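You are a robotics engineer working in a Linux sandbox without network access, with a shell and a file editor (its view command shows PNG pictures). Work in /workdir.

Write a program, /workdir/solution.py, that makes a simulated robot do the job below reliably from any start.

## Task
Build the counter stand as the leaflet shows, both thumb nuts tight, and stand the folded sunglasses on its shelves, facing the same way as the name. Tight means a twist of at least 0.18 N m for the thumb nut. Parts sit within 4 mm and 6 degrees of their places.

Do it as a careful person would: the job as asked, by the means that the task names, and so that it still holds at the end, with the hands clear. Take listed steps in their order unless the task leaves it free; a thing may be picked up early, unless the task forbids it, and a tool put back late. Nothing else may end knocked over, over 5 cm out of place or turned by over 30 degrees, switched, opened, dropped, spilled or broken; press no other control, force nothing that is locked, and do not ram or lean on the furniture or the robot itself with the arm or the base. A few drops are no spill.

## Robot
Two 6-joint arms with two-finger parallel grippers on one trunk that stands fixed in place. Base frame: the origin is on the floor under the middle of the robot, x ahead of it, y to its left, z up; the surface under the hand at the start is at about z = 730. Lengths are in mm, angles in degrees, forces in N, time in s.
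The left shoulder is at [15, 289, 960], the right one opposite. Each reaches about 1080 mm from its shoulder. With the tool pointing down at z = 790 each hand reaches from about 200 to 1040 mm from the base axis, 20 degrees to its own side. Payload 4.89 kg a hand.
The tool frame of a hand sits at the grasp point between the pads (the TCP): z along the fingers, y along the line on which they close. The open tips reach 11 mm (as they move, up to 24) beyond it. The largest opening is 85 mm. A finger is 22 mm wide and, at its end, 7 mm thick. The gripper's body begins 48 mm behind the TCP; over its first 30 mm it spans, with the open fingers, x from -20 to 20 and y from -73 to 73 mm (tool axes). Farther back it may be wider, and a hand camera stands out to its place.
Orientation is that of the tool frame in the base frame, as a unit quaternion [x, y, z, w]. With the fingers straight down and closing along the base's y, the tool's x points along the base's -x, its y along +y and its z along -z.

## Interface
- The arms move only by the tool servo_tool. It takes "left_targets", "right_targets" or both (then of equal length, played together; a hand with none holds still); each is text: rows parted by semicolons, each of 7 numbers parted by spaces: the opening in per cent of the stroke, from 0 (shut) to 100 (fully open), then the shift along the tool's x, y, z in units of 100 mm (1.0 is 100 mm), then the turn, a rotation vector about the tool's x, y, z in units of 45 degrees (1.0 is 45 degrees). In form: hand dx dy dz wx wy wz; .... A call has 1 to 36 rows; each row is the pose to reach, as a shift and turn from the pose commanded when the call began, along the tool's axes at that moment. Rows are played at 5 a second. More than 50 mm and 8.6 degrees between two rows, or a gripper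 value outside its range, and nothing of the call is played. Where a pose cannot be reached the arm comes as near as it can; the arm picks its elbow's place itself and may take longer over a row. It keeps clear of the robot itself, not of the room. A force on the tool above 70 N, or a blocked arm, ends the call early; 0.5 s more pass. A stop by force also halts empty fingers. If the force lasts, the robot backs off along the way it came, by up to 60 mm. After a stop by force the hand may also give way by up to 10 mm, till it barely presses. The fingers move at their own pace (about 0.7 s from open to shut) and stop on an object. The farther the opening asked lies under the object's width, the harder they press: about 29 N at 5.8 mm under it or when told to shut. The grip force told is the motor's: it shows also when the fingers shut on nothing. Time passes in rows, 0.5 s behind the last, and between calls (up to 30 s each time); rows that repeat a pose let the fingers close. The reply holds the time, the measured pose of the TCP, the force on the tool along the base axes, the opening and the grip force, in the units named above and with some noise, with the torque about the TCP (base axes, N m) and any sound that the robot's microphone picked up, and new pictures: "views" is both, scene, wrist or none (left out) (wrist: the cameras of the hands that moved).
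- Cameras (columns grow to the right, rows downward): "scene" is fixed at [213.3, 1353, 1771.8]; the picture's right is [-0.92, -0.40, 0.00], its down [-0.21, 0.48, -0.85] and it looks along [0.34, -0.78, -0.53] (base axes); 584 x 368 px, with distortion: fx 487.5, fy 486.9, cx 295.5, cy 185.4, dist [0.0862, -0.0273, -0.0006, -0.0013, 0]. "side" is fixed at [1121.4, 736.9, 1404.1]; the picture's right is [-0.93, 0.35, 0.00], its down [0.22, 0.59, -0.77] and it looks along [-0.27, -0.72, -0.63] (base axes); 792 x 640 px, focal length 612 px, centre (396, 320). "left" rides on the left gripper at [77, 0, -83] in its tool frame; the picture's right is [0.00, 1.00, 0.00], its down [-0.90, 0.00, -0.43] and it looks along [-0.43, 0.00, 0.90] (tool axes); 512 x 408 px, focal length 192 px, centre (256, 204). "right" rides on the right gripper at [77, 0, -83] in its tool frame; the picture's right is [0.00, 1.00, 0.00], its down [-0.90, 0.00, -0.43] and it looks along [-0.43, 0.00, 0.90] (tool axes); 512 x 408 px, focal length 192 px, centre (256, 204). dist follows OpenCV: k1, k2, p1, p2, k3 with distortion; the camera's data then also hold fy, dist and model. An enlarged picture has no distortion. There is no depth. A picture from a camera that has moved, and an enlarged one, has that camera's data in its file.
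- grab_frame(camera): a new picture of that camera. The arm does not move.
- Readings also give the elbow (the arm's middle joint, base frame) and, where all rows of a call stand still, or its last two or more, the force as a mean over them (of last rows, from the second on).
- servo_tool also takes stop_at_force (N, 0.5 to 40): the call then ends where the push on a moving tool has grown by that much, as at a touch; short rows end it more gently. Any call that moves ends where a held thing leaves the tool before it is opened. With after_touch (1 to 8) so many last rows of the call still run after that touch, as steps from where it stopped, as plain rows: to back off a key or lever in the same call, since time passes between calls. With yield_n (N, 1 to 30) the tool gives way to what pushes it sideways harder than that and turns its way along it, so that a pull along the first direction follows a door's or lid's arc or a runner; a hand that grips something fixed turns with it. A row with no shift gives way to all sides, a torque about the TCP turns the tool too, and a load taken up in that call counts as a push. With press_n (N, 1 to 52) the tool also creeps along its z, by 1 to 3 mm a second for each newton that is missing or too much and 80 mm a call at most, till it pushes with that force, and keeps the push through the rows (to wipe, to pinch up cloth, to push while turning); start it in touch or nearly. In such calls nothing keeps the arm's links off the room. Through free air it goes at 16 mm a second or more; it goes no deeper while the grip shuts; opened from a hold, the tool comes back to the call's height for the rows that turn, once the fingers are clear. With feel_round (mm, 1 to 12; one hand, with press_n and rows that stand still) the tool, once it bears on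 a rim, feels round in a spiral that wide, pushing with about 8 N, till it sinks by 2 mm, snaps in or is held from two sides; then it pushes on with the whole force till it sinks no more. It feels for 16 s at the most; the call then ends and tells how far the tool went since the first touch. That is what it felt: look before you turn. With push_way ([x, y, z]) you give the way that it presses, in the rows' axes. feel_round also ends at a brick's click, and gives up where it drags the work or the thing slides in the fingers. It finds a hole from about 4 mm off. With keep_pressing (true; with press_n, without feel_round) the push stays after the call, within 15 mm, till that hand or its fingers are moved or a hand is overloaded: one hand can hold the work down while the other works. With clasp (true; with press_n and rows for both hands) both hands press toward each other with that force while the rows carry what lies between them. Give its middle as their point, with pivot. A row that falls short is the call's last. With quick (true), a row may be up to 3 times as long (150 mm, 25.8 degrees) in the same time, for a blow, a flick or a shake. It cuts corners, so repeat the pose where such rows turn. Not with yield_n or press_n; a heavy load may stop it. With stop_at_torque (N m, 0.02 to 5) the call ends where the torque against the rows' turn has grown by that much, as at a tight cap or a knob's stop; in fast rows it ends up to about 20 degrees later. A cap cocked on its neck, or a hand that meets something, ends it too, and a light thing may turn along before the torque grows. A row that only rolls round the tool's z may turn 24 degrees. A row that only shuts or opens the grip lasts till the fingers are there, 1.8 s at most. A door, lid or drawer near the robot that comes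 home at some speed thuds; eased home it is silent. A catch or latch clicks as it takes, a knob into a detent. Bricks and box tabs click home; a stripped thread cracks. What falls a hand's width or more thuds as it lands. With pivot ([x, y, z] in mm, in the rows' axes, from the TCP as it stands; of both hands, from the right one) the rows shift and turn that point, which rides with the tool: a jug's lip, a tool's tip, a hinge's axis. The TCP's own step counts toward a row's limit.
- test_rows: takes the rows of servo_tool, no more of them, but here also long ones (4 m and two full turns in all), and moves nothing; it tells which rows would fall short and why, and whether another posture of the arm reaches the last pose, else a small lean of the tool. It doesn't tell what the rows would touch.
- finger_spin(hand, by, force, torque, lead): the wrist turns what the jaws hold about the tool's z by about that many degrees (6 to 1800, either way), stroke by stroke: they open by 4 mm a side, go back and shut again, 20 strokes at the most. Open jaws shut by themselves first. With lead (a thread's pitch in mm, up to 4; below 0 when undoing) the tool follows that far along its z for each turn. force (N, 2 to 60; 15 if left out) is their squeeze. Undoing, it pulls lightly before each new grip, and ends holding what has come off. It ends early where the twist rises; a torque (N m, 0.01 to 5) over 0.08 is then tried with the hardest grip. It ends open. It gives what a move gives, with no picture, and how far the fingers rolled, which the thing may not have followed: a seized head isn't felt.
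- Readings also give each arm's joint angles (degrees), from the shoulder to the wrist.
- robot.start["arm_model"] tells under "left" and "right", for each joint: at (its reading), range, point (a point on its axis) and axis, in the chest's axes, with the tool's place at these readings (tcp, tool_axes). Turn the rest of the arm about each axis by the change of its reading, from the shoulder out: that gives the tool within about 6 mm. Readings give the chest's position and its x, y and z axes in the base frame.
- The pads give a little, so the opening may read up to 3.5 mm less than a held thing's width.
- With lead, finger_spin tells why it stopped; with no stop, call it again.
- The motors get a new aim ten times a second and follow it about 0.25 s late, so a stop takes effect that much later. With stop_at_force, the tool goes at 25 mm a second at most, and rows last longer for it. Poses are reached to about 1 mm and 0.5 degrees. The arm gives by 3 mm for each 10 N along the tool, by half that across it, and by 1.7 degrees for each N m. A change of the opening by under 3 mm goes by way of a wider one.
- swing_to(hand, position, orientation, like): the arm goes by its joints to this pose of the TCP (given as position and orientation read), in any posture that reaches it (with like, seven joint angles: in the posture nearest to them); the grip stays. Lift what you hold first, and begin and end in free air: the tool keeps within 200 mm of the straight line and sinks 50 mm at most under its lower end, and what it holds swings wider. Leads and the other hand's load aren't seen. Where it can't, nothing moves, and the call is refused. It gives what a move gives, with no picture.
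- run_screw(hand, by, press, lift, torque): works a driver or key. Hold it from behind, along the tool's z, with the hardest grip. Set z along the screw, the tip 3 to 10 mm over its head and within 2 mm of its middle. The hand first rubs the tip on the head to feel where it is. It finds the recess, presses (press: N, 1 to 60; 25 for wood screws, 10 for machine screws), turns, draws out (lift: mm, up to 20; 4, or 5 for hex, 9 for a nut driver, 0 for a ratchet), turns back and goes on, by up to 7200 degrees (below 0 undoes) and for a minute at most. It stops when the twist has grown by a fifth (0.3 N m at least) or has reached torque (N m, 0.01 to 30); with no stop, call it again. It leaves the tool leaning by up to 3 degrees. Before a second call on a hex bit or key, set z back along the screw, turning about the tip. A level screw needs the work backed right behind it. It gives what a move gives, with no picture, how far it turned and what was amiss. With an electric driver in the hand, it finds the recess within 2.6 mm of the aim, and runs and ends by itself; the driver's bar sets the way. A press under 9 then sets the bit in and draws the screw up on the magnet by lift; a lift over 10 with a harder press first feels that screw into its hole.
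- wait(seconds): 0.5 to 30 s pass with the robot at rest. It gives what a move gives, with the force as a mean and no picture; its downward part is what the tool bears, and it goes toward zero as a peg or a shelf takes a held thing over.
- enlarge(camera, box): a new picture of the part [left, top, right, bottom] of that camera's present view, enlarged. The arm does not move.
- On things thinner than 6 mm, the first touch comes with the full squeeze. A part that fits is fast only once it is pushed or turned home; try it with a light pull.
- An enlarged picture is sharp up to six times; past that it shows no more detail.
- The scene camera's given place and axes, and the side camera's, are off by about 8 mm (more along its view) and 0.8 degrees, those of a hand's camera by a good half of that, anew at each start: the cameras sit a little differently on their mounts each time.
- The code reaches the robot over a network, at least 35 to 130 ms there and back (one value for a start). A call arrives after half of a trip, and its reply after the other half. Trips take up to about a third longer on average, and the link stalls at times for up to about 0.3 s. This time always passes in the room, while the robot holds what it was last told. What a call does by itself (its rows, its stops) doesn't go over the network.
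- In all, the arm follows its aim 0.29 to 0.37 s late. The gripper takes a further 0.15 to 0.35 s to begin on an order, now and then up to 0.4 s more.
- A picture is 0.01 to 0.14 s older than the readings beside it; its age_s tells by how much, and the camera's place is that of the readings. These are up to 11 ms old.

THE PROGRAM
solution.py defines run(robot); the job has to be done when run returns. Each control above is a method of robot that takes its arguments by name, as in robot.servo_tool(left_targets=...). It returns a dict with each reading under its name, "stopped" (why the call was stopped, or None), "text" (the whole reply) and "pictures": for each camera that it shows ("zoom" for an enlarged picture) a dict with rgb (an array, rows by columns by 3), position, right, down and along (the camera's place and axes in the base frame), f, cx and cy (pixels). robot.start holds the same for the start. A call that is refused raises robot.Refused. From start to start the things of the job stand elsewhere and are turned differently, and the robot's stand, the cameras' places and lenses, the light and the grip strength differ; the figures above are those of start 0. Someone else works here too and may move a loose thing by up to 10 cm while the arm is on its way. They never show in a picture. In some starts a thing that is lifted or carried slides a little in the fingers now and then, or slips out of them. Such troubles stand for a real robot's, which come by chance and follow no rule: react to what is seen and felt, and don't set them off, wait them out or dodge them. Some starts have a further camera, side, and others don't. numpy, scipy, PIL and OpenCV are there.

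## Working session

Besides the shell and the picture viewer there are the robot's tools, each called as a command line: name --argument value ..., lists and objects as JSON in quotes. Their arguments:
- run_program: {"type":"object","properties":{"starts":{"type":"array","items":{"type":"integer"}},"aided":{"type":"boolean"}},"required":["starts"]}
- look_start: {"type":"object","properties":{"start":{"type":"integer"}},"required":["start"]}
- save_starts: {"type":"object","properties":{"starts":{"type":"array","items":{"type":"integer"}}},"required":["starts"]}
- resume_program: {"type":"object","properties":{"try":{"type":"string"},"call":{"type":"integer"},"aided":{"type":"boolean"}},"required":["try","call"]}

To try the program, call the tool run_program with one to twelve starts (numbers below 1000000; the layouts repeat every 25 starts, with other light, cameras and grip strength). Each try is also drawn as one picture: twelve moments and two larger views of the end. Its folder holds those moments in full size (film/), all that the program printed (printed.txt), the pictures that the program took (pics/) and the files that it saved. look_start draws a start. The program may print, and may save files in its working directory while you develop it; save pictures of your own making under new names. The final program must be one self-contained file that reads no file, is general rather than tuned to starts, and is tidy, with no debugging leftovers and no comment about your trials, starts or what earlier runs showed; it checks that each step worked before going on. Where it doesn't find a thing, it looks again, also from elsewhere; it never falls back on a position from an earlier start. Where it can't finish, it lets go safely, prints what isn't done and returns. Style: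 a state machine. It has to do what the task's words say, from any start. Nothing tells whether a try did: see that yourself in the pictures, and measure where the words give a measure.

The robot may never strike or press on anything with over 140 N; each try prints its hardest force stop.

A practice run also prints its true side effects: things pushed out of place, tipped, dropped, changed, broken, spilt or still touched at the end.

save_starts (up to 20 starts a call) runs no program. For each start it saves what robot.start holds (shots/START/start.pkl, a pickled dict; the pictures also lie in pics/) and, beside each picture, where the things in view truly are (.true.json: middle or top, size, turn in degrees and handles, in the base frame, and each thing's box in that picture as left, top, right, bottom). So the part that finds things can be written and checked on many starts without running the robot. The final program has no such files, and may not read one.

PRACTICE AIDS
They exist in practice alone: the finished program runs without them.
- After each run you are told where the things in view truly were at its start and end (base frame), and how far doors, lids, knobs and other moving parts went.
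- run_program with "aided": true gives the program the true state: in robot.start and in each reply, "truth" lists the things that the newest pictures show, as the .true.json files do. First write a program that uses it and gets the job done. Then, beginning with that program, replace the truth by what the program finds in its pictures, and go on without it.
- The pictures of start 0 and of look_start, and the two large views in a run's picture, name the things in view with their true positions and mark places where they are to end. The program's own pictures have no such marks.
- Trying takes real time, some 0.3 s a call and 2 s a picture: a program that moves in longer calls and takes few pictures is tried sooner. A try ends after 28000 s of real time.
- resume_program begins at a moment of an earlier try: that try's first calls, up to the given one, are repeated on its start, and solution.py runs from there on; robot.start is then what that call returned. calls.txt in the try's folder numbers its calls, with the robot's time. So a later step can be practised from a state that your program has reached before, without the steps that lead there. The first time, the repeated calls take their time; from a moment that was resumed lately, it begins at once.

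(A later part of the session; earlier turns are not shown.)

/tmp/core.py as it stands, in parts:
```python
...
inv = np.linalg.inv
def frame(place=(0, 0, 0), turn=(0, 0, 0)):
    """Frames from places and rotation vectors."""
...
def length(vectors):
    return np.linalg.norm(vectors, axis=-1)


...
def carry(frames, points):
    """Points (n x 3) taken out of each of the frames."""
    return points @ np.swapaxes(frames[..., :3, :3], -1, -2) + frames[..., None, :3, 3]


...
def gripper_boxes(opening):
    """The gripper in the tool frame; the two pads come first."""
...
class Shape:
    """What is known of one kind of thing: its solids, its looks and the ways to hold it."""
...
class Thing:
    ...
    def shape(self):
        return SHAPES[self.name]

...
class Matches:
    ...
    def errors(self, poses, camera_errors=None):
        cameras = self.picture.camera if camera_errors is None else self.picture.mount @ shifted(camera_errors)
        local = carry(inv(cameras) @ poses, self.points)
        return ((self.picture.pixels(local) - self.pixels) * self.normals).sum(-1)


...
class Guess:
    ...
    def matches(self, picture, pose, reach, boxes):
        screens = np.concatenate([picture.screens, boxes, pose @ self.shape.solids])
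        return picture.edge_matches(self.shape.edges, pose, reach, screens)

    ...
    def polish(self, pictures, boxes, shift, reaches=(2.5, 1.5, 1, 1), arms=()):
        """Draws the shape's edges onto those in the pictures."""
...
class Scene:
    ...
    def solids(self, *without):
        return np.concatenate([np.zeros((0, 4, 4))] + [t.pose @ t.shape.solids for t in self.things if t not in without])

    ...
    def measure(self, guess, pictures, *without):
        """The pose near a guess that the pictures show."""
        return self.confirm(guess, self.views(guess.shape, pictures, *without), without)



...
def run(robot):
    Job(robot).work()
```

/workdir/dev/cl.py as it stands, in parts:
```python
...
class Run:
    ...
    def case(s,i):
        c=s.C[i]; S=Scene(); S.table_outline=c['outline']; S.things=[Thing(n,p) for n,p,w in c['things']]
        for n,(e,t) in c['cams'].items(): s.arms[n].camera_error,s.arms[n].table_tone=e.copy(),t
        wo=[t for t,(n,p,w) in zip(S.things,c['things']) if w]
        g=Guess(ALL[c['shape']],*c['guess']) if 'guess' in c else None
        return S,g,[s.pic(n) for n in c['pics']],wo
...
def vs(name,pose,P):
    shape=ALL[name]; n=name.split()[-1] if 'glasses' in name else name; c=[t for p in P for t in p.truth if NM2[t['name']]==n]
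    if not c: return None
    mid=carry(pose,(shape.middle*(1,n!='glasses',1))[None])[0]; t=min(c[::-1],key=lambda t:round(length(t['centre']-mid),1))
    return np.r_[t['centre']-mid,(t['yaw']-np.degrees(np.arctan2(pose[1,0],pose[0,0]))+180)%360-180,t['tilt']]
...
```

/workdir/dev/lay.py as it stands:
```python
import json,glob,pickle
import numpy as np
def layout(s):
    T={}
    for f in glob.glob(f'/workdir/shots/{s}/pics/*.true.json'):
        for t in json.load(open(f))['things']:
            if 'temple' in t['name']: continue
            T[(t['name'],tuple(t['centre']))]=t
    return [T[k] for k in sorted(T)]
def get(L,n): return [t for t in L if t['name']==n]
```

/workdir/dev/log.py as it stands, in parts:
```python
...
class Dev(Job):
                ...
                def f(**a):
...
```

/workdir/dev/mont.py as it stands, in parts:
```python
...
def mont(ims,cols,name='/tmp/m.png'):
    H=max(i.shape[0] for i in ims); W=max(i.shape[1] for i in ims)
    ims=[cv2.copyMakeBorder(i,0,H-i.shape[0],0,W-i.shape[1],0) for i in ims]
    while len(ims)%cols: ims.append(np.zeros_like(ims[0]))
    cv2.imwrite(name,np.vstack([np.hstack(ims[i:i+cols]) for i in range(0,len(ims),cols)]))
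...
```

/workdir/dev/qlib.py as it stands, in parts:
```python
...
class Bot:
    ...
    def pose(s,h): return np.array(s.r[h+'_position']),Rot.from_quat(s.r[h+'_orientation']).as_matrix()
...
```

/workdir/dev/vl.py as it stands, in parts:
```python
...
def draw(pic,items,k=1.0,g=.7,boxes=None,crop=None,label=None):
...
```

View /tmp/m.png

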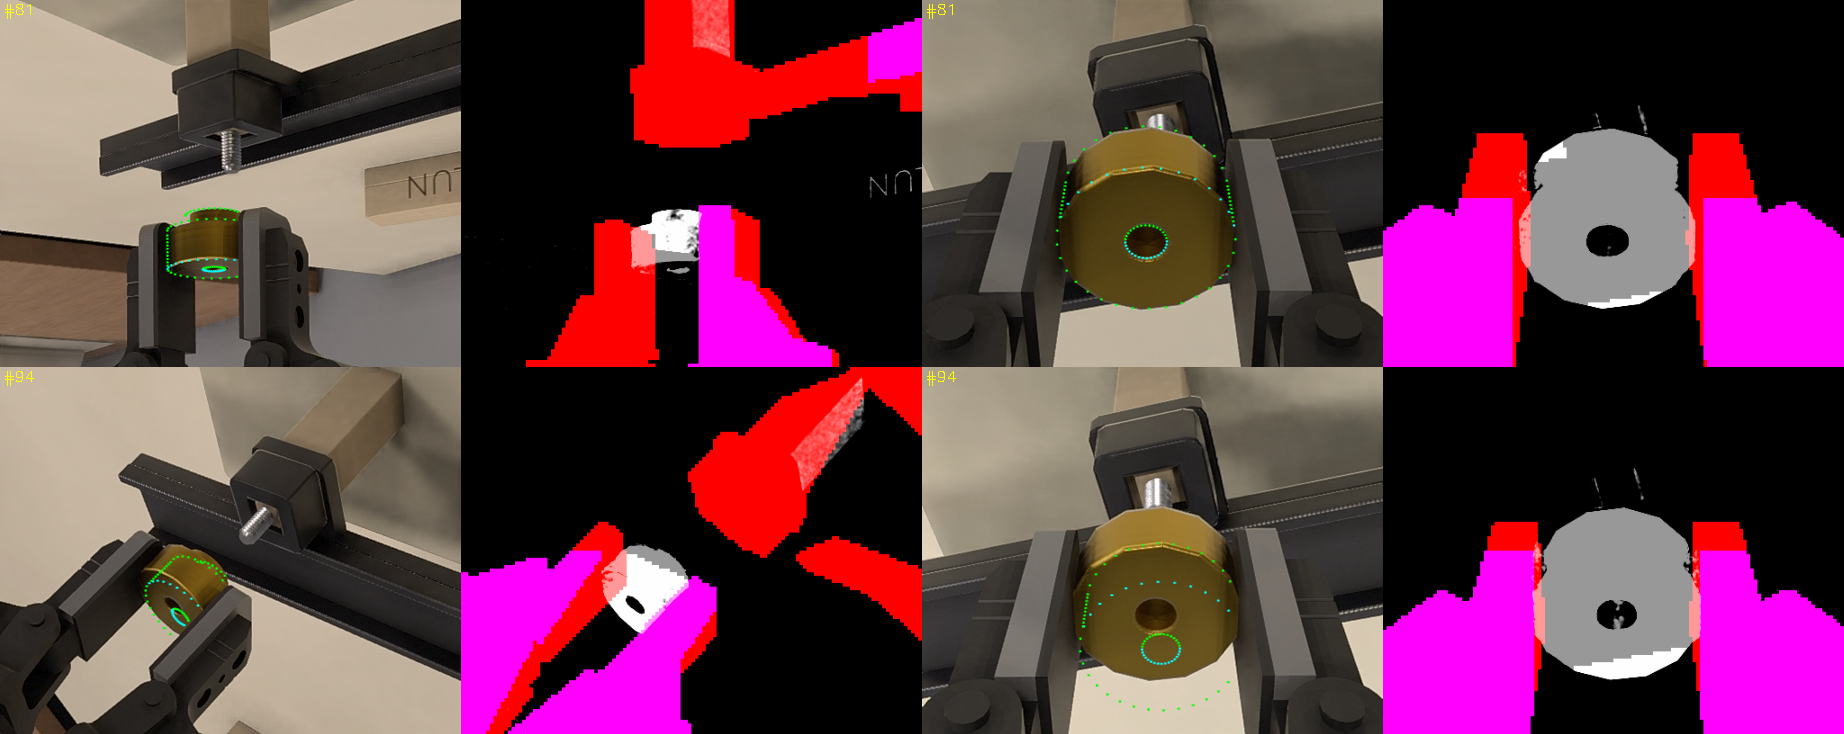

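```bash
cd /workdir/dev; cat > bench.py <<'E'
from cl import *
import multiprocessing as mp
def one(run):
    R=Run(run); out=[]
    for i,c in enumerate(R.C):
        if c['kind']!='measure' or c['state'] in('survey','align_cameras') or c['shape']=='stud': continue
        if not eval(FILT): continue
        S,g,P,wo=R.case(i); f=S.measure(g,P,*wo); o=c['fit']
        e,e0=vs(c['shape'],f.pose,P),vs(c['shape'],o['pose'],P)
        if e is None: continue
        out.append((run[-7:],i,c['state'],c['shape'],length(e[:3]),length(e0[:3]),f.quality,f.agreement,f.sight,o['quality'],o['agreement'],e,np.degrees(np.arccos(min(1,f.pose[2,2]))),g.doubt[0]))
    return out
FILT=sys.argv[2] if len(sys.argv)>2 else 'True'
if __name__=='__main__':
    import glob
    runs=sorted(os.path.basename(os.path.dirname(p)) for pat in sys.argv[1].split(',') for p in glob.glob('/workdir/runs/'+pat+'/cases.pkl'))
    O=sum(mp.Pool(2).map(one,runs,1),[])
    thr=float(sys.argv[3]) if len(sys.argv)>3 else 2
    for o in O:
        if max(o[4],o[5])>thr or o[7]<.2: print('%s #%d %-9s %-14s err %.1f (was %.1f) q%.2f a%.2f s%.2f (was q%.2f a%.2f) %s tilt %.0f doubt %.0f'%o)
    print(len(O),'median',np.median([o[4] for o in O]),np.median([o[5] for o in O]),'>2:',sum(o[4]>2 for o in O),sum(o[5]>2 for o in O))
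E
cat off.py | head -30; time python bench.py '012*'
```

```text
import sys,pickle,time,glob,importlib; sys.path[:0]=['/tmp','/workdir/dev']
import subprocess; subprocess.run('cat /workdir/src/[a-z]_*.py > /tmp/core.py',shell=True)
t0=time.time()
from core import *
print('import %.1f'%(time.time()-t0))
import core
from lay import layout,get
np.set_printoptions(precision=2,suppress=True,linewidth=170)
def tpose(t):
    T=frame([*t['centre'][:2],t['foot_top_z'][0]],[0,0,t['yaw']])
    return T@frame((0,21,0)) if 'shelf' in t['name'] else T
SH={'concrete foot':FOOT,'drilled block':BLOCK,'grooved upright':UPRIGHT,'long maple post':LONG_POST,'short maple post':SHORT_POST,'mirror panel':MIRROR,'name board':BOARD,'sample sunglasses':SHAPES['white glasses'],'small shelf':SHELF,'thumb nut':NUT}
NM={'concrete foot':'foot','drilled block':'block','grooved upright':'upright','long maple post':'long post','short maple post':'short post','mirror panel':'mirror','name board':'board','small shelf':'shelf','thumb nut':'nut'}
def from_truth(L):
    return [Thing(NM.get(t['name']) or ('orange glasses' if t['size'][2]==44 else 'white glasses'),tpose(t)) for t in L if t['name'] in SH]
def things(s):
    W=from_truth(layout(s))
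    if not any(t.name=='block' for t in W):
        lp=[t for t in W if t.name=='long post'][0]; W.append(Thing('block',lp.pose@frame((-45,71.5,-6))))
    b=[t for t in W if t.name=='block'][0]
    for t in W:
        if t.name in('upright','mirror','short post','long post'): t.carrier,t.rise=b,26
    return W
def start(s): return pickle.load(open(f'/workdir/shots/{s}/start.pkl','rb'))
if __name__=='__main__':
    for n in 'FOOT BLOCK SHORT_POST LONG_POST UPRIGHT SHELF NUT MIRROR BOARD WHITE_GLASSES EASEL'.split():
        S=getattr(core,n); print(n,len(S.edges),len(S.faces),len(S.grips))
    for s in range(25):
        W=things(s); print(s,len(W),' '.join('%s(%d,%d|%d)'%(t.name[:3],*t.pose[:2,3],turn_of(t.pose)[2]) for t in W if t.name in('foot','block','board','shelf','nut','orange glasses','white glasses')))
import 2.1
_start0 #62 mount     shelf          err 2.9 (was 2.9) q0.83 a0.77 s1.08 (was q0.83 a0.77) [ 2.05 -1.01 -1.73 -0.82  0.  ] tilt 0 doubt 4
_start0 #71 search    shelf          err 25.0 (was 25.0) q0.57 a0.32 s2.20 (was q0.57 a0.32) [ 0.73 24.98  0.    4.68  0.  ] tilt 0 doubt 3
_start0 #82 mount     nut            err 6.4 (was 6.4) q0.75 a0.34 s1.54 (was q0.75 a0.34) [ -5.1    3.3    2.13 -16.3    0.  ] tilt 24 doubt 12
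_start0 #83 put_back  nut            err 11.7 (was 11.7) q0.69 a0.74 s1.05 (was q0.69 a0.74) [ -0.26  11.61   1.43 -17.27  25.  ] tilt 3 doubt 4
_start0 #84 put_back  nut            err 12.6 (was 12.6) q0.76 a0.76 s1.09 (was q0.76 a0.76) [ -0.52  12.42   1.91 -17.32  25.  ] tilt 4 doubt 12
_start0 #88 mount     nut            err 5.0 (was 5.0) q0.75 a0.38 s1.83 (was q0.75 a0.38) [-3.99  2.92  0.37 33.92  1.  ] tilt 5 doubt 4
_start0 #89 mount     nut            err 3.9 (was 3.9) q0.77 a0.47 s1.47 (was q0.77 a0.47) [-3.    2.48  0.07 35.91  1.  ] tilt 33 doubt 12
_start0 #90 put_back  nut            err 6.0 (was 6.0) q0.78 a0.73 s1.45 (was q0.78 a0.73) [ 0.32  5.96 -0.2  27.79 34.  ] tilt 6 doubt 4
_start0 #91 put_back  nut            err 7.0 (was 7.0) q0.72 a0.72 s1.51 (was q0.72 a0.72) [-0.01  7.03 -0.09 27.76 34.  ] tilt 9 doubt 12
_start0 #94 mount     nut            err 8.2 (was 8.2) q0.75 a0.34 s1.75 (was q0.75 a0.34) [ -6.85   3.97   2.12 110.64   0.  ] tilt 1 doubt 4
_start0 #96 put_back  nut            err 3.7 (was 3.7) q0.72 a0.72 s1.02 (was q0.72 a0.72) [  1.12   3.16  -1.55 103.58  35.  ] tilt 5 doubt 4
_start0 #97 put_back  nut            err 16.2 (was 16.2) q0.89 a0.81 s0.98 (was q0.89 a0.81) [ -0.63  16.03   2.15 103.85  35.  ] tilt 15 doubt 12
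_start0 #109 mount     nut            err 2.2 (was 2.2) q0.78 a0.46 s1.73 (was q0.78 a0.46) [  0.69   2.05   0.06 -91.88   0.  ] tilt 27 doubt 12
_start0 #139 search    board          err 31.8 (was 31.8) q0.70 a-0.11 s1.81 (was q0.70 a-0.11) [-22.68 -22.25  -2.     0.35  90.  ] tilt 0 doubt 3
_start2 #49 take      short post     err 2.2 (was 2.2) q0.96 a0.34 s0.71 (was q0.96 a0.34) [ 1.96 -1.    0.19  0.7   0.  ] tilt 0 doubt 2
_start2 #67 take      shelf          err 2.2 (was 2.2) q0.94 a0.88 s1.16 (was q0.94 a0.88) [2.21 0.27 0.   0.28 0.  ] tilt 0 doubt 2
_start2 #74 mount     nut            err 3.9 (was 3.9) q0.81 a0.18 s1.70 (was q0.81 a0.18) [  2.88  -2.29  -1.28 125.74   1.  ] tilt 2 doubt 4
_start2 #75 mount     nut            err 9.0 (was 9.0) q0.76 a0.26 s1.20 (was q0.76 a0.26) [ -7.3   -1.25   5.04 126.45   1.  ] tilt 19 doubt 12
_start2 #76 mount     nut            err 2.4 (was 2.4) q0.62 a0.34 s1.75 (was q0.62 a0.34) [  0.88  -2.26   0.19 178.79  19.  ] tilt 8 doubt 4
_start2 #77 mount     nut            err 2.8 (was 2.8) q0.74 a0.41 s1.75 (was q0.74 a0.41) [  0.92  -2.27   1.25 177.33  19.  ] tilt 20 doubt 12
_start2 #78 mount     nut            err 3.5 (was 3.5) q0.95 a0.25 s1.65 (was q0.95 a0.25) [  2.84  -1.82  -1.09 126.2    1.  ] tilt 1 doubt 4
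_start2 #79 mount     nut            err 2.3 (was 2.3) q0.81 a0.24 s1.39 (was q0.81 a0.24) [  0.49  -1.57  -1.61 126.87   1.  ] tilt 19 doubt 12
_start2 #82 release   nut            err 2.1 (was 2.1) q0.88 a0.26 s2.06 (was q0.88 a0.26) [  1.64  -0.13  -1.34 104.34   1.  ] tilt 1 doubt 3
_start2 #92 mount     upright        err 2.0 (was 2.0) q0.90 a0.46 s1.23 (was q0.90 a0.46) [-0.26 -1.39  1.43 -0.99  0.  ] tilt 0 doubt 4
_start2 #104 mount     mirror         err 2.7 (was 2.7) q0.85 a0.26 s1.65 (was q0.85 a0.26) [   0.8    -2.59   -0.41 -179.66    0.  ] tilt 0 doubt 4
_start2 #108 release   mirror         err 5.2 (was 5.2) q0.88 a0.26 s0.98 (was q0.88 a0.26) [   3.62    0.17   -3.77 -178.69    0.  ] tilt 1 doubt 3
_start2 #109 approach  mirror         err 4.1 (was 4.1) q0.98 a0.67 s0.31 (was q0.98 a0.67) [  -0.44   -1.14   -3.95 -179.77    0.  ] tilt 1 doubt 3
_start2 #110 take      mirror         err 4.2 (was 4.2) q0.95 a0.55 s0.22 (was q0.95 a0.55) [  -0.97   -1.34   -3.87 -179.66    0.  ] tilt 1 doubt 2
_start2 #117 approach  board          err 2.3 (was 2.3) q0.91 a0.91 s0.73 (was q0.91 a0.91) [ 1.64 -1.59  0.   -0.26  0.  ] tilt 0 doubt 3
_start2 #118 take      board          err 2.6 (was 2.6) q0.91 a0.76 s0.61 (was q0.91 a0.76) [ 2.21 -1.45  0.   -0.51  0.  ] tilt 0 doubt 2
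_start2 #120 mount     board          err 2.1 (was 2.1) q0.79 a0.37 s1.39 (was q0.79 a0.37) [-0.35 -1.94 -0.73  0.97  0.  ] tilt 1 doubt 12
_start2 #125 take      orange glasses err 2.2 (was 2.2) q0.85 a0.70 s0.81 (was q0.85 a0.70) [-0.8   2.04  0.5  -0.13  0.  ] tilt 0 doubt 2
_start2 #127 mount     orange glasses err 2.4 (was 2.4) q0.80 a0.36 s1.56 (was q0.80 a0.36) [ 2.04 -0.38  1.15 -0.07  0.  ] tilt 0 doubt 12
_start2 #132 mount     white glasses  err 3.5 (was 3.5) q0.67 a0.32 s1.07 (was q0.67 a0.32) [ 2.67  0.   -2.19  1.45  0.  ] tilt 1 doubt 4
_start2 #142 inspect   upright        err 2.2 (was 2.2) q0.95 a0.50 s0.36 (was q0.95 a0.50) [ 1.38 -1.76  0.2   0.38  0.  ] tilt 0 doubt 2
_start2 #144 inspect   mirror         err 2.2 (was 2.2) q0.89 a0.36 s0.08 (was q0.89 a0.36) [  -1.25   -1.43   -1.01 -179.06    0.  ] tilt 0 doubt 2
_start3 #61 take      shelf          err 2.7 (was 2.7) q0.87 a0.78 s1.12 (was q0.87 a0.78) [ 2.19 -1.54  0.    0.34  0.  ] tilt 0 doubt 2
_start3 #62 mount     shelf          err 3.3 (was 3.3) q0.88 a0.66 s1.68 (was q0.88 a0.66) [1.5  1.85 2.27 0.41 0.  ] tilt 0 doubt 4
_start3 #63 mount     shelf          err 3.3 (was 3.3) q0.88 a0.66 s1.68 (was q0.88 a0.66) [1.5  1.87 2.26 0.41 0.  ] tilt 0 doubt 12
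_start3 #65 release   shelf          err 2.9 (was 2.9) q0.87 a0.63 s2.12 (was q0.87 a0.63) [ 0.65  1.62  2.27 -0.38  3.  ] tilt 2 doubt 3
_start3 #66 approach  shelf          err 2.0 (was 2.0) q0.90 a0.87 s1.00 (was q0.90 a0.87) [1.42 1.48 0.   0.21 0.  ] tilt 0 doubt 3
_start3 #67 take      shelf          err 2.9 (was 2.9) q0.90 a0.86 s0.72 (was q0.90 a0.86) [2.09 2.   0.   0.28 0.  ] tilt 0 doubt 2
_start3 #72 mount     shelf          err 3.4 (was 3.4) q0.87 a0.64 s1.77 (was q0.87 a0.64) [ 1.85  2.36  1.64 -0.23  0.  ] tilt 2 doubt 4
_start3 #73 mount     shelf          err 3.4 (was 3.4) q0.87 a0.64 s1.77 (was q0.87 a0.64) [ 1.86  2.37  1.64 -0.24  0.  ] tilt 2 doubt 12
_start3 #75 release   shelf          err 2.9 (was 2.9) q0.87 a0.44 s2.12 (was q0.87 a0.44) [ 1.44  1.44  2.06 -0.12  3.  ] tilt 4 doubt 3
_start3 #76 approach  nut            err 2.3 (was 2.3) q0.87 a0.70 s1.19 (was q0.87 a0.70) [  1.16   1.94   0.   177.73   0.  ] tilt 0 doubt 3
_start3 #77 take      nut            err 3.5 (was 3.5) q0.98 a0.76 s1.07 (was q0.98 a0.76) [  1.04   3.39   0.   177.67   0.  ] tilt 0 doubt 2
_start3 #78 mount     nut            err 2.8 (was 2.8) q0.85 a0.44 s1.42 (was q0.85 a0.44) [ -0.21  -0.49   2.7  -29.24   1.  ] tilt 1 doubt 4
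_start3 #79 mount     nut            err 3.0 (was 3.0) q0.83 a0.42 s1.42 (was q0.83 a0.42) [ -0.32  -0.66   2.9  -29.22   1.  ] tilt 1 doubt 12
_start3 #83 approach  nut            err 2.3 (was 2.3) q0.85 a0.68 s1.16 (was q0.85 a0.68) [  1.7    1.58   0.   -55.02   0.  ] tilt 0 doubt 3
_start3 #84 take      nut            err 3.8 (was 3.8) q0.94 a0.78 s1.02 (was q0.94 a0.78) [  2.87   2.46   0.   -55.38   0.  ] tilt 0 doubt 2
_start3 #85 mount     nut            err 2.9 (was 2.9) q0.82 a0.49 s1.09 (was q0.82 a0.49) [   1.36    2.15    1.38 -132.27    1.  ] tilt 1 doubt 4
_start3 #86 mount     nut            err 3.3 (was 3.3) q0.77 a0.47 s1.22 (was q0.77 a0.47) [  -0.8     0.15    3.19 -132.34    1.  ] tilt 1 doubt 12
_start3 #89 release   nut            err 2.8 (was 2.8) q0.82 a0.40 s2.15 (was q0.82 a0.40) [  -2.19    1.61    0.8  -134.38    1.  ] tilt 0 doubt 3
_start3 #104 hand_over mirror         err 2.2 (was 2.2) q0.81 a0.55 s1.02 (was q0.81 a0.55) [ 0.96  0.91 -1.72 -0.46  1.  ] tilt 1 doubt 4
_start3 #112 approach  board          err 2.7 (was 2.7) q0.89 a0.90 s0.77 (was q0.89 a0.90) [2.24 1.52 0.   0.45 0.  ] tilt 0 doubt 3
_start3 #113 take      board          err 3.6 (was 3.6) q0.86 a0.85 s0.67 (was q0.86 a0.85) [3.09 1.78 0.   0.43 0.  ] tilt 0 doubt 2
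_start3 #116 approach  board          err 2.0 (was 2.0) q0.91 a0.89 s0.73 (was q0.91 a0.89) [ 1.86 -0.86  0.   -0.3   0.  ] tilt 0 doubt 3
_start3 #117 take      board          err 3.7 (was 3.7) q0.85 a0.60 s0.61 (was q0.85 a0.60) [ 3.27 -1.62  0.   -0.57  0.  ] tilt 0 doubt 2
_start3 #123 approach  orange glasses err 2.0 (was 2.0) q0.84 a0.78 s0.83 (was q0.84 a0.78) [-0.6   1.89  0.5   0.34  0.  ] tilt 0 doubt 3
_start3 #129 approach  white glasses  err 2.8 (was 2.8) q0.76 a0.79 s0.86 (was q0.76 a0.79) [ 1.59  2.23 -0.5   0.36  0.  ] tilt 0 doubt 3
_start3 #130 take      white glasses  err 2.9 (was 2.9) q0.78 a0.68 s0.86 (was q0.78 a0.68) [ 1.29  2.59 -0.5   0.41  0.  ] tilt 0 doubt 2
_start3 #131 mount     white glasses  err 3.6 (was 3.6) q0.71 a0.25 s1.74 (was q0.71 a0.25) [-0.06  3.53 -0.79 -0.12  0.  ] tilt 2 doubt 4
_start3 #132 mount     white glasses  err 3.7 (was 3.7) q0.71 a0.24 s1.74 (was q0.71 a0.24) [-0.1   3.65 -0.69 -0.15  0.  ] tilt 2 doubt 12
_start3 #134 release   white glasses  err 4.0 (was 4.0) q0.75 a0.26 s1.89 (was q0.75 a0.26) [-0.04  3.36 -2.08 -0.24  1.  ] tilt 0 doubt 3
_start3 #135 inspect   short post     err 2.1 (was 2.1) q0.91 a0.81 s0.31 (was q0.91 a0.81) [ 0.65 -1.67  1.03  0.43  2.  ] tilt 0 doubt 2
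_start3 #142 inspect   upright        err 6.1 (was 6.1) q0.81 a0.47 s0.67 (was q0.81 a0.47) [-3.21 -5.16 -0.46  1.5   0.  ] tilt 2 doubt 2
_start3 #143 inspect   mirror         err 6.8 (was 6.8) q0.68 a0.11 s0.51 (was q0.68 a0.11) [ 6.68  0.95 -0.68  0.99  0.  ] tilt 2 doubt 2
_start3 #144 search    mirror         err 6.3 (was 6.3) q0.70 a0.19 s1.73 (was q0.70 a0.19) [ 5.62  1.79 -2.21  0.27  0.  ] tilt 4 doubt 3
_start3 #148 inspect   shelf          err 2.3 (was 2.3) q0.79 a0.50 s1.11 (was q0.79 a0.50) [-0.52  1.25  1.87  0.59  2.  ] tilt 1 doubt 2
_start3 #149 inspect   shelf          err 2.3 (was 2.3) q0.87 a0.56 s1.16 (was q0.87 a0.56) [-0.14  0.49  2.23 -0.04  2.  ] tilt 4 doubt 2
_start3 #157 inspect   mirror         err 8.7 (was 8.7) q0.64 a0.14 s0.87 (was q0.64 a0.14) [ 8.23  1.6  -2.25  0.3   0.  ] tilt 4 doubt 2
_start6 #50 mount     short post     err 3.4 (was 3.4) q0.77 a0.59 s1.39 (was q0.77 a0.59) [ 3.   -0.85 -1.47 -0.12  1.  ] tilt 1 doubt 4
_start6 #51 mount     short post     err 3.2 (was 3.2) q0.88 a0.62 s1.40 (was q0.88 a0.62) [ 3.02 -1.04  0.4   0.02  1.  ] tilt 1 doubt 12
_start6 #53 release   short post     err 3.3 (was 3.3) q0.94 a0.72 s1.33 (was q0.94 a0.72) [ 2.98 -1.25  0.64 -0.18  0.  ] tilt 0 doubt 3
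_start6 #61 take      shelf          err 2.0 (was 2.0) q0.94 a0.86 s1.14 (was q0.94 a0.86) [ 1.53 -1.32  0.    0.42  0.  ] tilt 0 doubt 2
_start6 #74 mount     nut            err 3.6 (was 3.6) q0.82 a0.55 s1.61 (was q0.82 a0.55) [ 3.35  1.13  0.39 82.52  0.  ] tilt 1 doubt 4
_start6 #75 mount     nut            err 5.4 (was 5.4) q0.74 a0.50 s1.59 (was q0.74 a0.50) [ 3.23  4.21  1.04 82.56  0.  ] tilt 23 doubt 12
_start6 #80 take      nut            err 2.3 (was 2.3) q0.99 a0.69 s1.16 (was q0.99 a0.69) [ 2.08 -1.09  0.    3.26  0.  ] tilt 0 doubt 2
_start6 #81 mount     nut            err 2.4 (was 2.4) q0.77 a0.42 s1.63 (was q0.77 a0.42) [  1.41   1.88   0.21 -22.23   0.  ] tilt 1 doubt 4
_start6 #84 mount     nut            err 5.7 (was 5.7) q0.73 a0.50 s1.61 (was q0.73 a0.50) [  -1.26    5.07    2.32 -176.72   26.  ] tilt 26 doubt 12
_start6 #85 mount     nut            err 4.7 (was 4.7) q0.81 a0.43 s1.81 (was q0.81 a0.43) [  2.21  -3.55  -2.05 -23.18   1.  ] tilt 1 doubt 4
_start6 #86 mount     nut            err 2.5 (was 2.5) q0.78 a0.53 s1.61 (was q0.78 a0.53) [  2.34   0.73   0.17 -23.26   1.  ] tilt 26 doubt 12
_start6 #89 mount     nut            err 7.2 (was 7.2) q0.78 a0.35 s1.36 (was q0.78 a0.35) [  5.08   4.38  -2.65 -22.29   0.  ] tilt 2 doubt 4
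_start6 #90 mount     nut            err 6.6 (was 6.6) q0.85 a0.50 s1.37 (was q0.85 a0.50) [  4.97   3.99  -1.65 -22.34   0.  ] tilt 12 doubt 12
_start6 #92 mount     nut            err 3.8 (was 3.8) q0.74 a0.48 s1.52 (was q0.74 a0.48) [  -2.65    2.65    0.85 -176.64   12.  ] tilt 13 doubt 12
_start6 #93 mount     nut            err 6.7 (was 6.7) q0.80 a0.41 s1.44 (was q0.80 a0.41) [  3.2    5.79   0.75 -22.23   1.  ] tilt 1 doubt 4
_start6 #94 mount     nut            err 6.8 (was 6.8) q0.80 a0.53 s1.42 (was q0.80 a0.53) [  3.87   3.99  -3.94 -22.26   1.  ] tilt 19 doubt 12
_start6 #95 put_back  nut            err 2.7 (was 2.7) q0.81 a0.61 s1.98 (was q0.81 a0.61) [  0.04  -1.14   2.5  -24.1   19.  ] tilt 8 doubt 4
_start6 #96 put_back  nut            err 2.2 (was 2.2) q0.87 a0.66 s1.68 (was q0.87 a0.66) [  1.17  -1.42  -1.27 -24.03  19.  ] tilt 23 doubt 12
_start6 #97 approach  nut            err 2.4 (was 2.4) q0.90 a0.67 s1.23 (was q0.90 a0.67) [  2.11  -1.2    0.   -23.72   0.  ] tilt 0 doubt 3
_start6 #98 take      nut            err 2.6 (was 2.6) q0.98 a0.71 s1.16 (was q0.98 a0.71) [  2.53  -0.58   0.   -22.94   0.  ] tilt 0 doubt 2
_start6 #99 mount     nut            err 5.4 (was 5.4) q0.81 a0.41 s1.59 (was q0.81 a0.41) [   2.34    4.86    0.67 -101.19    0.  ] tilt 1 doubt 4
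_start6 #100 mount     nut            err 2.5 (was 2.5) q0.79 a0.55 s1.65 (was q0.79 a0.55) [   2.27   -0.61   -0.84 -101.25    0.  ] tilt 39 doubt 12
_start6 #101 put_back  nut            err 2.5 (was 2.5) q0.81 a0.62 s1.93 (was q0.81 a0.62) [  0.18  -1.09  -2.2  -98.92  38.  ] tilt 4 doubt 4
_start6 #102 put_back  nut            err 2.5 (was 2.5) q0.82 a0.64 s1.91 (was q0.82 a0.64) [  0.47  -1.26  -2.13 -98.92  38.  ] tilt 7 doubt 12
_start6 #104 take      nut            err 3.1 (was 3.1) q0.95 a0.67 s1.16 (was q0.95 a0.67) [   2.98   -0.79    0.   -112.52    0.  ] tilt 0 doubt 2
_start6 #105 mount     nut            err 2.9 (was 2.9) q0.81 a0.44 s1.58 (was q0.81 a0.44) [  2.91   0.28  -0.3  169.72   1.  ] tilt 1 doubt 4
_start6 #106 mount     nut            err 3.6 (was 3.6) q0.83 a0.56 s1.49 (was q0.83 a0.56) [  3.05   1.16  -1.61 169.78   1.  ] tilt 25 doubt 12
_start6 #107 put_back  nut            err 2.8 (was 2.8) q0.83 a0.68 s1.97 (was q0.83 a0.68) [  0.56  -1.2   -2.51 168.27  25.  ] tilt 3 doubt 4
_start6 #108 put_back  nut            err 2.6 (was 2.6) q0.85 a0.68 s1.97 (was q0.85 a0.68) [  0.54  -1.12  -2.25 168.25  25.  ] tilt 4 doubt 12
_start6 #111 mount     nut            err 4.7 (was 4.7) q0.81 a0.37 s1.54 (was q0.81 a0.37) [   1.52    4.33    0.86 -157.03    0.  ] tilt 1 doubt 4
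_start6 #114 mount     nut            err 6.8 (was 6.8) q0.78 a0.48 s1.54 (was q0.78 a0.48) [-2.03  5.08  4.01 53.79 26.  ] tilt 29 doubt 12
_start6 #115 mount     nut            err 6.5 (was 6.5) q0.65 a0.52 s1.19 (was q0.65 a0.52) [ -5.    -4.03   1.22 151.98   3.  ] tilt 1 doubt 4
_start6 #116 mount     nut            err 7.0 (was 7.0) q0.82 a0.68 s1.04 (was q0.82 a0.68) [ -4.29  -4.43   3.41 150.55   3.  ] tilt 17 doubt 12
_start6 #117 mount     nut            err 3.6 (was 3.6) q0.78 a0.36 s1.47 (was q0.78 a0.36) [  3.54  -0.37  -0.64 177.57  21.  ] tilt 5 doubt 4
_start6 #118 mount     nut            err 3.1 (was 3.1) q0.81 a0.44 s1.60 (was q0.81 a0.44) [  3.07  -0.07   0.48 176.54  21.  ] tilt 20 doubt 12
_start6 #119 mount     nut            err 2.6 (was 2.6) q0.87 a0.57 s1.30 (was q0.87 a0.57) [  0.13  -1.74   1.97 151.28   1.  ] tilt 3 doubt 4
_start6 #120 mount     nut            err 2.8 (was 2.8) q0.71 a0.64 s1.03 (was q0.71 a0.64) [  1.12  -0.57  -2.54 149.66   1.  ] tilt 18 doubt 12
_start6 #121 mount     nut            err 3.3 (was 3.3) q0.85 a0.26 s1.51 (was q0.85 a0.26) [   2.09    2.25   -1.08 -129.69   20.  ] tilt 11 doubt 4
_start6 #122 mount     nut            err 5.7 (was 5.7) q0.68 a0.30 s1.57 (was q0.68 a0.30) [   3.67   -3.53   -2.64 -129.34   20.  ] tilt 14 doubt 12
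_start6 #123 mount     nut            err 4.5 (was 4.5) q0.68 a0.61 s1.07 (was q0.68 a0.61) [  2.03  -3.53  -1.98 151.72   8.  ] tilt 2 doubt 4
_start6 #124 mount     nut            err 4.4 (was 4.4) q0.73 a0.60 s1.13 (was q0.73 a0.60) [  1.8   -3.71  -1.52 151.44   8.  ] tilt 8 doubt 12
_start6 #127 release   nut            err 5.6 (was 5.6) q0.80 a0.27 s2.23 (was q0.80 a0.27) [  2.12  -4.44  -2.71 128.54   1.  ] tilt 1 doubt 3
_start6 #128 approach  nut            err 2.2 (was 2.2) q0.97 a0.25 s1.23 (was q0.97 a0.25) [  1.82   1.15  -0.13 128.52   1.  ] tilt 1 doubt 3
_start6 #129 take      nut            err 2.3 (was 2.3) q0.96 a0.23 s1.16 (was q0.96 a0.23) [  1.75   1.43   0.55 128.57   1.  ] tilt 1 doubt 2
_start6 #130 release   nut            err 2.5 (was 2.5) q0.90 a0.27 s1.23 (was q0.90 a0.27) [  1.96   1.47   0.45 125.69   1.  ] tilt 0 doubt 3
_start6 #131 approach  upright        err 2.9 (was 2.9) q0.94 a0.43 s0.27 (was q0.94 a0.43) [2.82 0.19 0.53 0.04 0.  ] tilt 1 doubt 3
_start6 #132 take      upright        err 2.9 (was 2.9) q0.50 a0.00 s0.00 (was q0.50 a0.00) [2.83 0.2  0.59 0.04 0.  ] tilt 1 doubt 2
_start6 #133 mount     upright        err 3.8 (was 3.8) q0.83 a0.54 s1.62 (was q0.83 a0.54) [ 2.88 -0.56 -2.4  -0.4   1.  ] tilt 1 doubt 4
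_start6 #134 mount     upright        err 3.8 (was 3.8) q0.82 a0.54 s1.62 (was q0.82 a0.54) [ 2.89 -0.52 -2.44 -0.45  1.  ] tilt 1 doubt 12
_start6 #136 release   upright        err 2.4 (was 2.4) q0.90 a0.61 s1.54 (was q0.90 a0.61) [ 2.15 -0.21 -0.95 -2.18  0.  ] tilt 0 doubt 3
_start6 #137 approach  upright        err 2.8 (was 2.8) q0.93 a0.34 s0.65 (was q0.93 a0.34) [ 2.7   0.04  0.72 -0.08  0.  ] tilt 0 doubt 3
_start6 #138 take      upright        err 3.1 (was 3.1) q0.97 a0.38 s0.66 (was q0.97 a0.38) [ 3.07  0.31  0.36 -0.16  0.  ] tilt 0 doubt 2
_start6 #139 mount     upright        err 3.3 (was 3.3) q0.78 a0.44 s1.41 (was q0.78 a0.44) [ 2.52 -1.37 -1.65  1.67  0.  ] tilt 0 doubt 4
_start6 #140 mount     upright        err 3.5 (was 3.5) q0.80 a0.45 s1.41 (was q0.80 a0.45) [ 2.52 -1.37 -1.99  1.63  0.  ] tilt 0 doubt 12
_start6 #142 mount     upright        err 2.5 (was 2.5) q0.90 a0.46 s1.31 (was q0.90 a0.46) [ 1.68 -1.03  1.48  1.97  2.  ] tilt 2 doubt 4
_start6 #143 mount     upright        err 2.2 (was 2.2) q0.88 a0.48 s1.28 (was q0.88 a0.48) [ 1.66 -0.99 -1.08  1.97  2.  ] tilt 2 doubt 12
_start6 #145 release   upright        err 3.4 (was 3.4) q0.77 a0.56 s1.19 (was q0.77 a0.56) [ 2.59 -1.67  1.55  0.74  0.  ] tilt 0 doubt 3
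_start6 #153 read_name board          err 2.3 (was 2.3) q0.95 a0.88 s2.07 (was q0.95 a0.88) [ 2.17 -0.8   0.    0.01  0.  ] tilt 0 doubt 3
_start6 #155 take      board          err 2.1 (was 2.1) q0.91 a0.77 s0.63 (was q0.91 a0.77) [ 1.89 -0.83  0.   -0.12  0.  ] tilt 0 doubt 2
_start6 #159 take      board          err 2.0 (was 2.0) q0.91 a0.90 s0.67 (was q0.91 a0.90) [-0.45  2.    0.   -0.08  0.  ] tilt 0 doubt 2
_start6 #170 release   orange glasses err 0.3 (was 0.3) q0.64 a0.19 s1.91 (was q0.64 a0.19) [-0.23  0.13  0.15  0.84  2.  ] tilt 1 doubt 3
_start6 #172 take      white glasses  err 2.2 (was 2.2) q0.85 a0.72 s0.87 (was q0.85 a0.72) [-0.88  1.99 -0.5  -0.17  0.  ] tilt 0 doubt 2
_start6 #183 inspect   upright        err 2.5 (was 2.5) q0.98 a0.43 s0.75 (was q0.98 a0.43) [ 0.36 -2.34 -0.89 -1.    0.  ] tilt 1 doubt 2
_start6 #184 inspect   upright        err 4.7 (was 4.7) q0.79 a0.44 s0.63 (was q0.79 a0.44) [-1.64 -4.1   1.68 -0.02  0.  ] tilt 2 doubt 2
_start6 #185 inspect   mirror         err 2.6 (was 2.6) q0.89 a0.00 s0.21 (was q0.89 a0.00) [-1.98  1.65 -0.29 -0.33  0.  ] tilt 1 doubt 2
_start6 #186 inspect   board          err 2.2 (was 2.2) q0.77 a0.41 s1.74 (was q0.77 a0.41) [-0.27 -1.76  1.3  -0.44  0.  ] tilt 1 doubt 2
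_start6 #188 inspect   white glasses  err 2.6 (was 2.6) q0.64 a0.23 s1.71 (was q0.64 a0.23) [ 2.28 -0.8   0.86  0.77  1.  ] tilt 2 doubt 2
434 median 1.4282644381794145 1.4282644381788798 >2: 138 138
real	2m19.551s
user	3m57.695s
sys	0m7.747s
```

```bash
cd /workdir/dev; cat > cal2.py <<'E'
from cl import *
from scipy.optimize import least_squares
def truth_matches(R,every=1):
    # matches of things that rest flat, seeded by the logged fits, to be explained by the true poses
    M=[]
    for i,c in enumerate(R.C):
        if c['kind']!='measure' or c['shape'] not in('foot','shelf','board','nut') or c['fit']['quality']<.8 or c['fit']['agreement']<.5: continue
        if c['shape']!='foot' and abs(c['fit']['pose'][2,3]-730)>3: continue
        S,g,P,wo=R.case(i); e=vs(c['shape'],c['fit']['pose'],P)
        if e is None or e[4]>0 or length(e[:3])>12: continue
        pose=c['fit']['pose']; mid=carry(pose,g.shape.middle[None])[0]
        yaw=0 if c['shape']=='nut' else (e[3]+90)%180-90
        T=frame(mid+e[:3],(0,0,yaw))@frame(-mid)@pose; T[2,3]=730
        for p in P:
            f=g.polish([p],S.solids(*wo),np.zeros(6)) if 0 else None
            m=g.matches(p,pose,1.5,S.solids(*wo))
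            if m and (m.weights*m.found).sum()>8: M.append((i,c,m,T))
    return M
if __name__=='__main__':
  for run in sys.argv[1:]:
    R=Run(run); M=truth_matches(R); R.case(len(R.C)-1)
    for n,a in R.arms.items():
        L=[x for x in M if x[2].picture.arm is a]
        def res(v): return np.concatenate([m.errors(T,v)*np.sqrt(m.weights*m.found/max(1,(m.weights*m.found).sum()/40)) for i,c,m,T in L])
        r=least_squares(res,a.camera_error,loss='soft_l1'); print(run,n,len(L),'used',a.camera_error,'true-fit',r.x,'rms',np.sqrt(np.mean(res(a.camera_error)**2)).round(2),np.sqrt(np.mean(r.fun**2)).round(2))
        out=[]
        for i,c,m,T in L:
            q=least_squares(lambda s:m.errors(frame((*s,0))@T,r.x)*np.sqrt(m.weights*m.found),[0,0],loss='soft_l1')
            out.append('%s%d:%.1f,%.1f'%(c['shape'][0],i,*q.x))
        print('   ',' '.join(out))
E
python cal2.py 012_start0 012_start2 012_start3 012_start6; grep -h 'calibrated\| cam ' ../runs/012*/printed.txt
```

```text
import 1.9
012_start0 left 13 used [ 0.6  -1.86 -6.27 -0.21  0.16  0.36] true-fit [ 0.44 -1.8  -6.83 -0.24  0.18  0.43] rms 0.49 0.47
    f2:-0.3,-0.1 f4:0.4,-0.2 f29:-0.3,-0.2 f31:0.3,-0.3 f32:-1.0,0.7 f37:0.2,0.2 f38:0.6,0.8 f39:0.4,0.6 f40:0.4,0.4 f52:0.5,0.8 f58:0.3,-0.1 f117:0.3,0.5 f123:-0.3,0.5
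012_start0 right 35 used [ 0.82  0.23  0.79 -0.34 -0.3   0.43] true-fit [ 0.75  0.63  0.25 -0.27 -0.31  0.5 ] rms 0.91 0.85
    f6:0.5,-0.2 f8:-0.1,-0.4 f9:-0.1,0.4 f33:0.6,-0.3 f35:-0.1,-0.4 f36:-0.2,0.2 f42:0.2,-0.8 f43:0.0,-0.8 f44:0.0,-0.2 f46:-0.0,-0.5 f52:0.4,-0.4 f58:-0.3,-0.6 s60:-0.1,-0.2 s61:0.1,-0.5 s69:-0.1,-0.5 s70:-0.4,-0.4 s73:-0.7,-0.7 s74:-1.0,-0.7 n79:-0.4,-1.4 n80:-0.2,-1.3 n85:-0.4,-1.1 n86:-0.3,-1.3 n92:-0.4,-0.2 n93:-0.4,-0.0 n98:-0.3,-0.7 n99:-0.2,-0.8 n100:-0.2,-0.7 n106:-0.1,-0.4 n107:-0.0,-0.7 f117:-0.1,-0.8 f123:-0.2,-0.0 b133:-0.4,-0.7 b134:-0.5,-0.6 b137:0.0,-1.5 b138:0.1,-1.1
012_start2 left 12 used [-0.84 -4.73  6.46 -0.14 -0.17  0.06] true-fit [-1.53 -5.01  6.54 -0.14 -0.1   0.06] rms 0.81 0.73
    f2:0.3,0.0 f5:0.1,-0.6 f29:0.3,-0.1 f31:0.1,-0.4 f32:0.2,-0.6 f37:0.5,0.3 f38:0.2,-0.5 f39:0.5,-0.5 f52:-0.7,-0.5 f58:0.6,0.4 f94:-0.7,1.0 b116:1.1,-0.1
012_start2 right 24 used [ 5.57 -3.81  1.13 -0.73  0.1  -0.04] true-fit [ 3.64 -2.96  1.8  -0.58  0.34 -0.03] rms 1.16 0.8
    f6:-0.8,0.4 f8:0.2,0.1 f9:-0.4,-0.7 f33:-0.8,0.4 f35:0.2,0.1 f36:-0.4,-0.7 f42:-1.2,0.4 f43:-0.6,0.0 f44:-0.3,0.2 f45:-0.9,0.1 f46:-0.5,0.3 f52:-0.8,0.5 f58:0.0,-0.3 s60:-0.6,0.3 s61:-0.5,0.7 s66:-0.6,0.6 s67:-0.8,0.4 n73:-0.9,0.3 n83:-0.6,1.0 n84:-0.5,1.4 f94:0.1,0.4 b116:-0.0,0.2 b117:-0.3,0.8 b118:-0.5,0.2
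012_start3 left 14 used [ 0.02  1.   -4.22  0.14 -0.02 -0.45] true-fit [ 0.36  0.78 -4.37  0.15 -0.11 -0.42] rms 0.77 0.75
    f2:-5.2,-0.4 f4:-0.0,-0.2 f5:0.0,0.5 f29:-0.8,-0.5 f31:-0.0,-0.2 f32:0.0,0.4 f37:0.8,1.1 f38:0.7,0.5 f39:1.2,-0.1 f40:0.7,0.2 f41:0.7,0.2 f52:-0.1,0.3 f94:0.4,0.8 f100:1.0,0.3
012_start3 right 27 used [-1.64 -5.04  3.03 -0.6  -0.18  0.1 ] true-fit [-0.38 -2.42  3.15 -0.21 -0.4  -0.02] rms 1.43 0.76
    f6:1.0,-0.1 f8:-0.3,-0.5 f33:1.0,-0.1 f35:-0.3,-0.3 f36:-0.4,-0.0 f42:-0.6,-0.6 f43:0.0,-0.4 f44:-0.1,-0.7 f45:-0.7,-0.0 f46:-0.1,-0.4 f52:-0.4,-1.4 s60:-0.9,-0.6 s61:-1.0,-0.8 s66:-0.5,-0.2 s67:-0.7,0.3 s70:0.4,-0.7 s71:-0.2,-1.0 n76:-1.3,-0.3 n77:-1.2,-0.6 n83:-0.3,-0.2 n84:-0.4,-0.1 f94:-0.1,-0.5 f100:-26627.6,4455855.2 b112:-0.8,-0.8 b113:-0.6,-0.6 b116:-0.7,-0.2 b117:-1.2,0.1
012_start6 left 8 used [-1.89  0.38 -4.   -0.53 -0.46 -0.34] true-fit [-0.94  1.25 -3.91 -0.47 -0.61 -0.33] rms 0.66 0.61
    f29:-0.5,0.3 f31:0.3,0.7 f32:-0.2,0.9 f37:0.3,0.4 f38:0.6,0.4 f40:0.6,1.3 f58:0.0,0.6 b153:-2.2,0.4
012_start6 right 32 used [ 4.19  1.86  1.38 -0.35  0.08 -0.24] true-fit [ 3.11  3.04  1.59 -0.17  0.08 -0.23] rms 1.43 0.92
    f6:-0.1,-0.3 f7:-0.2,0.5 f8:-0.2,0.2 f9:-0.4,0.3 f33:-0.1,-0.3 f34:-0.2,0.5 f35:-0.2,0.2 f36:-0.4,0.3 f42:-1.7,1.0 f43:-1.5,-0.4 f44:-1.5,-0.7 f45:-0.7,0.0 f46:-1.0,-0.3 f58:-0.8,-0.1 s60:-0.2,0.4 s61:-0.2,0.4 s66:-0.1,-0.2 s67:-0.6,0.2 n72:-1.0,-0.8 n73:-0.7,-0.8 n79:-0.7,-0.5 n80:-1.1,0.0 n97:-0.9,1.0 n98:-1.1,0.7 n104:-1.5,0.9 n109:-0.4,-0.7 n110:0.4,-0.1 b153:-1.2,1.0 b154:-0.7,-0.1 b155:-1.1,-0.4 b158:-1.4,-1.3 b159:-0.9,-1.7
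     calibrated True | true [-2.9  0.4  0.3] yaw -0 tilt 0
     cam [[-0.45, 1.14, -4.33, -0.11, 0.23, 0.42], [0.86, 0.29, 0.48, -0.67, -0.34, 0.4]] foot [array([ 834.9, -104.4,  729.7])] 15
     calibrated True | true [-0.2  0.3  0.1] yaw -0 tilt 0
     cam [[0.6, -1.86, -6.27, -0.21, 0.16, 0.36], [0.82, 0.23, 0.79, -0.34, -0.3, 0.43]] foot [array([ 832.2, -104.3,  729.9])] 15
     calibrated True | true [-0.5  2.7  1.1] yaw 0 tilt 0
     cam [[-4.27, -3.86, 6.38, -0.07, -0.02, 0.2], [3.23, -2.87, 1.95, -0.56, 0.03, -0.02]] foot [array([830.5, -77.7, 728.9])] 15
     calibrated True | true [-0.3  0.3 -0.5] yaw 0 tilt 0
     cam [[-0.84, -4.73, 6.46, -0.14, -0.17, 0.06], [5.57, -3.81, 1.13, -0.73, 0.1, -0.04]] foot [array([830.3, -75.3, 730.5])] 15
     calibrated True | true [-0.9 -0.9 -0.1] yaw -0 tilt 0
     cam [[-0.57, 2.08, -4.49, 0.2, 0.11, -0.39], [1.52, -1.42, 3.65, -0.24, -0.45, -0.14]] foot [array([ 852.9, -106.1,  730.1])] 15
     calibrated True | true [-0.5 -0.4 -0.3] yaw -0 tilt 0
     cam [[0.02, 1.0, -4.22, 0.14, -0.02, -0.45], [-1.64, -5.04, 3.03, -0.6, -0.18, 0.1]] foot [array([ 852.5, -106.6,  730.3])] 15
     calibrated True | true [2.3 0.3 1.1] yaw -0 tilt 0
     cam [[-3.25, 1.14, -3.89, -0.17, -0.47, -0.28], [2.54, 0.47, 0.92, -0.21, 0.08, -0.22]] foot [array([ 879.7, -125.3,  728.9])] 15
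     calibrated True | true [ 0.  -1.  -0.3] yaw -0 tilt 0
     cam [[-1.89, 0.38, -4.0, -0.53, -0.46, -0.34], [4.19, 1.86, 1.38, -0.35, 0.08, -0.24]] foot [array([ 882. , -124. ,  730.3])] 15
```

```bash
cd /workdir/dev; cat > fg.py <<'E'
from cl import *
TF={'012_start0':([0.44,-1.8,-6.83,-0.24,0.18,0.43],[0.75,0.63,0.25,-0.27,-0.31,0.5]),'012_start2':([-1.53,-5.01,6.54,-0.14,-0.1,0.06],[3.64,-2.96,1.8,-0.58,0.34,-0.03]),
'012_start3':([0.36,0.78,-4.37,0.15,-0.11,-0.42],[-0.38,-2.42,3.15,-0.21,-0.4,-0.02]),'012_start6':([-0.94,1.25,-3.91,-0.47,-0.61,-0.33],[3.11,3.04,1.59,-0.17,0.08,-0.23])}
if __name__=='__main__':
  ims=[]
  for run,i in (('012_start0',80),('012_start3',77),('012_start2',61),('012_start6',73),('012_start0',70),('012_start3',113)):
    R=Run(run); S,g,P,wo=R.case(i); p=P[0]; p.arm.camera_error=np.array(TF[run][p.arm.name=='right'])
    pads=inv(p.tool)@p.screens[:2]; w=round(2*(abs(pads[0,1,3])-3.5)); print(run,i,w)
    sh=Shape(gripper_boxes(w)[:2],None)
    ims.append(draw(p,[(sh,p.tool)],1.3,g=.5,label='%s %d'%(run,i)))
  mont(ims,3)
E
python fg.py
```

```text
import 1.6
012_start0 80 45
012_start3 77 45
012_start2 61 43
012_start6 73 45
012_start0 70 84
012_start3 113 46
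```

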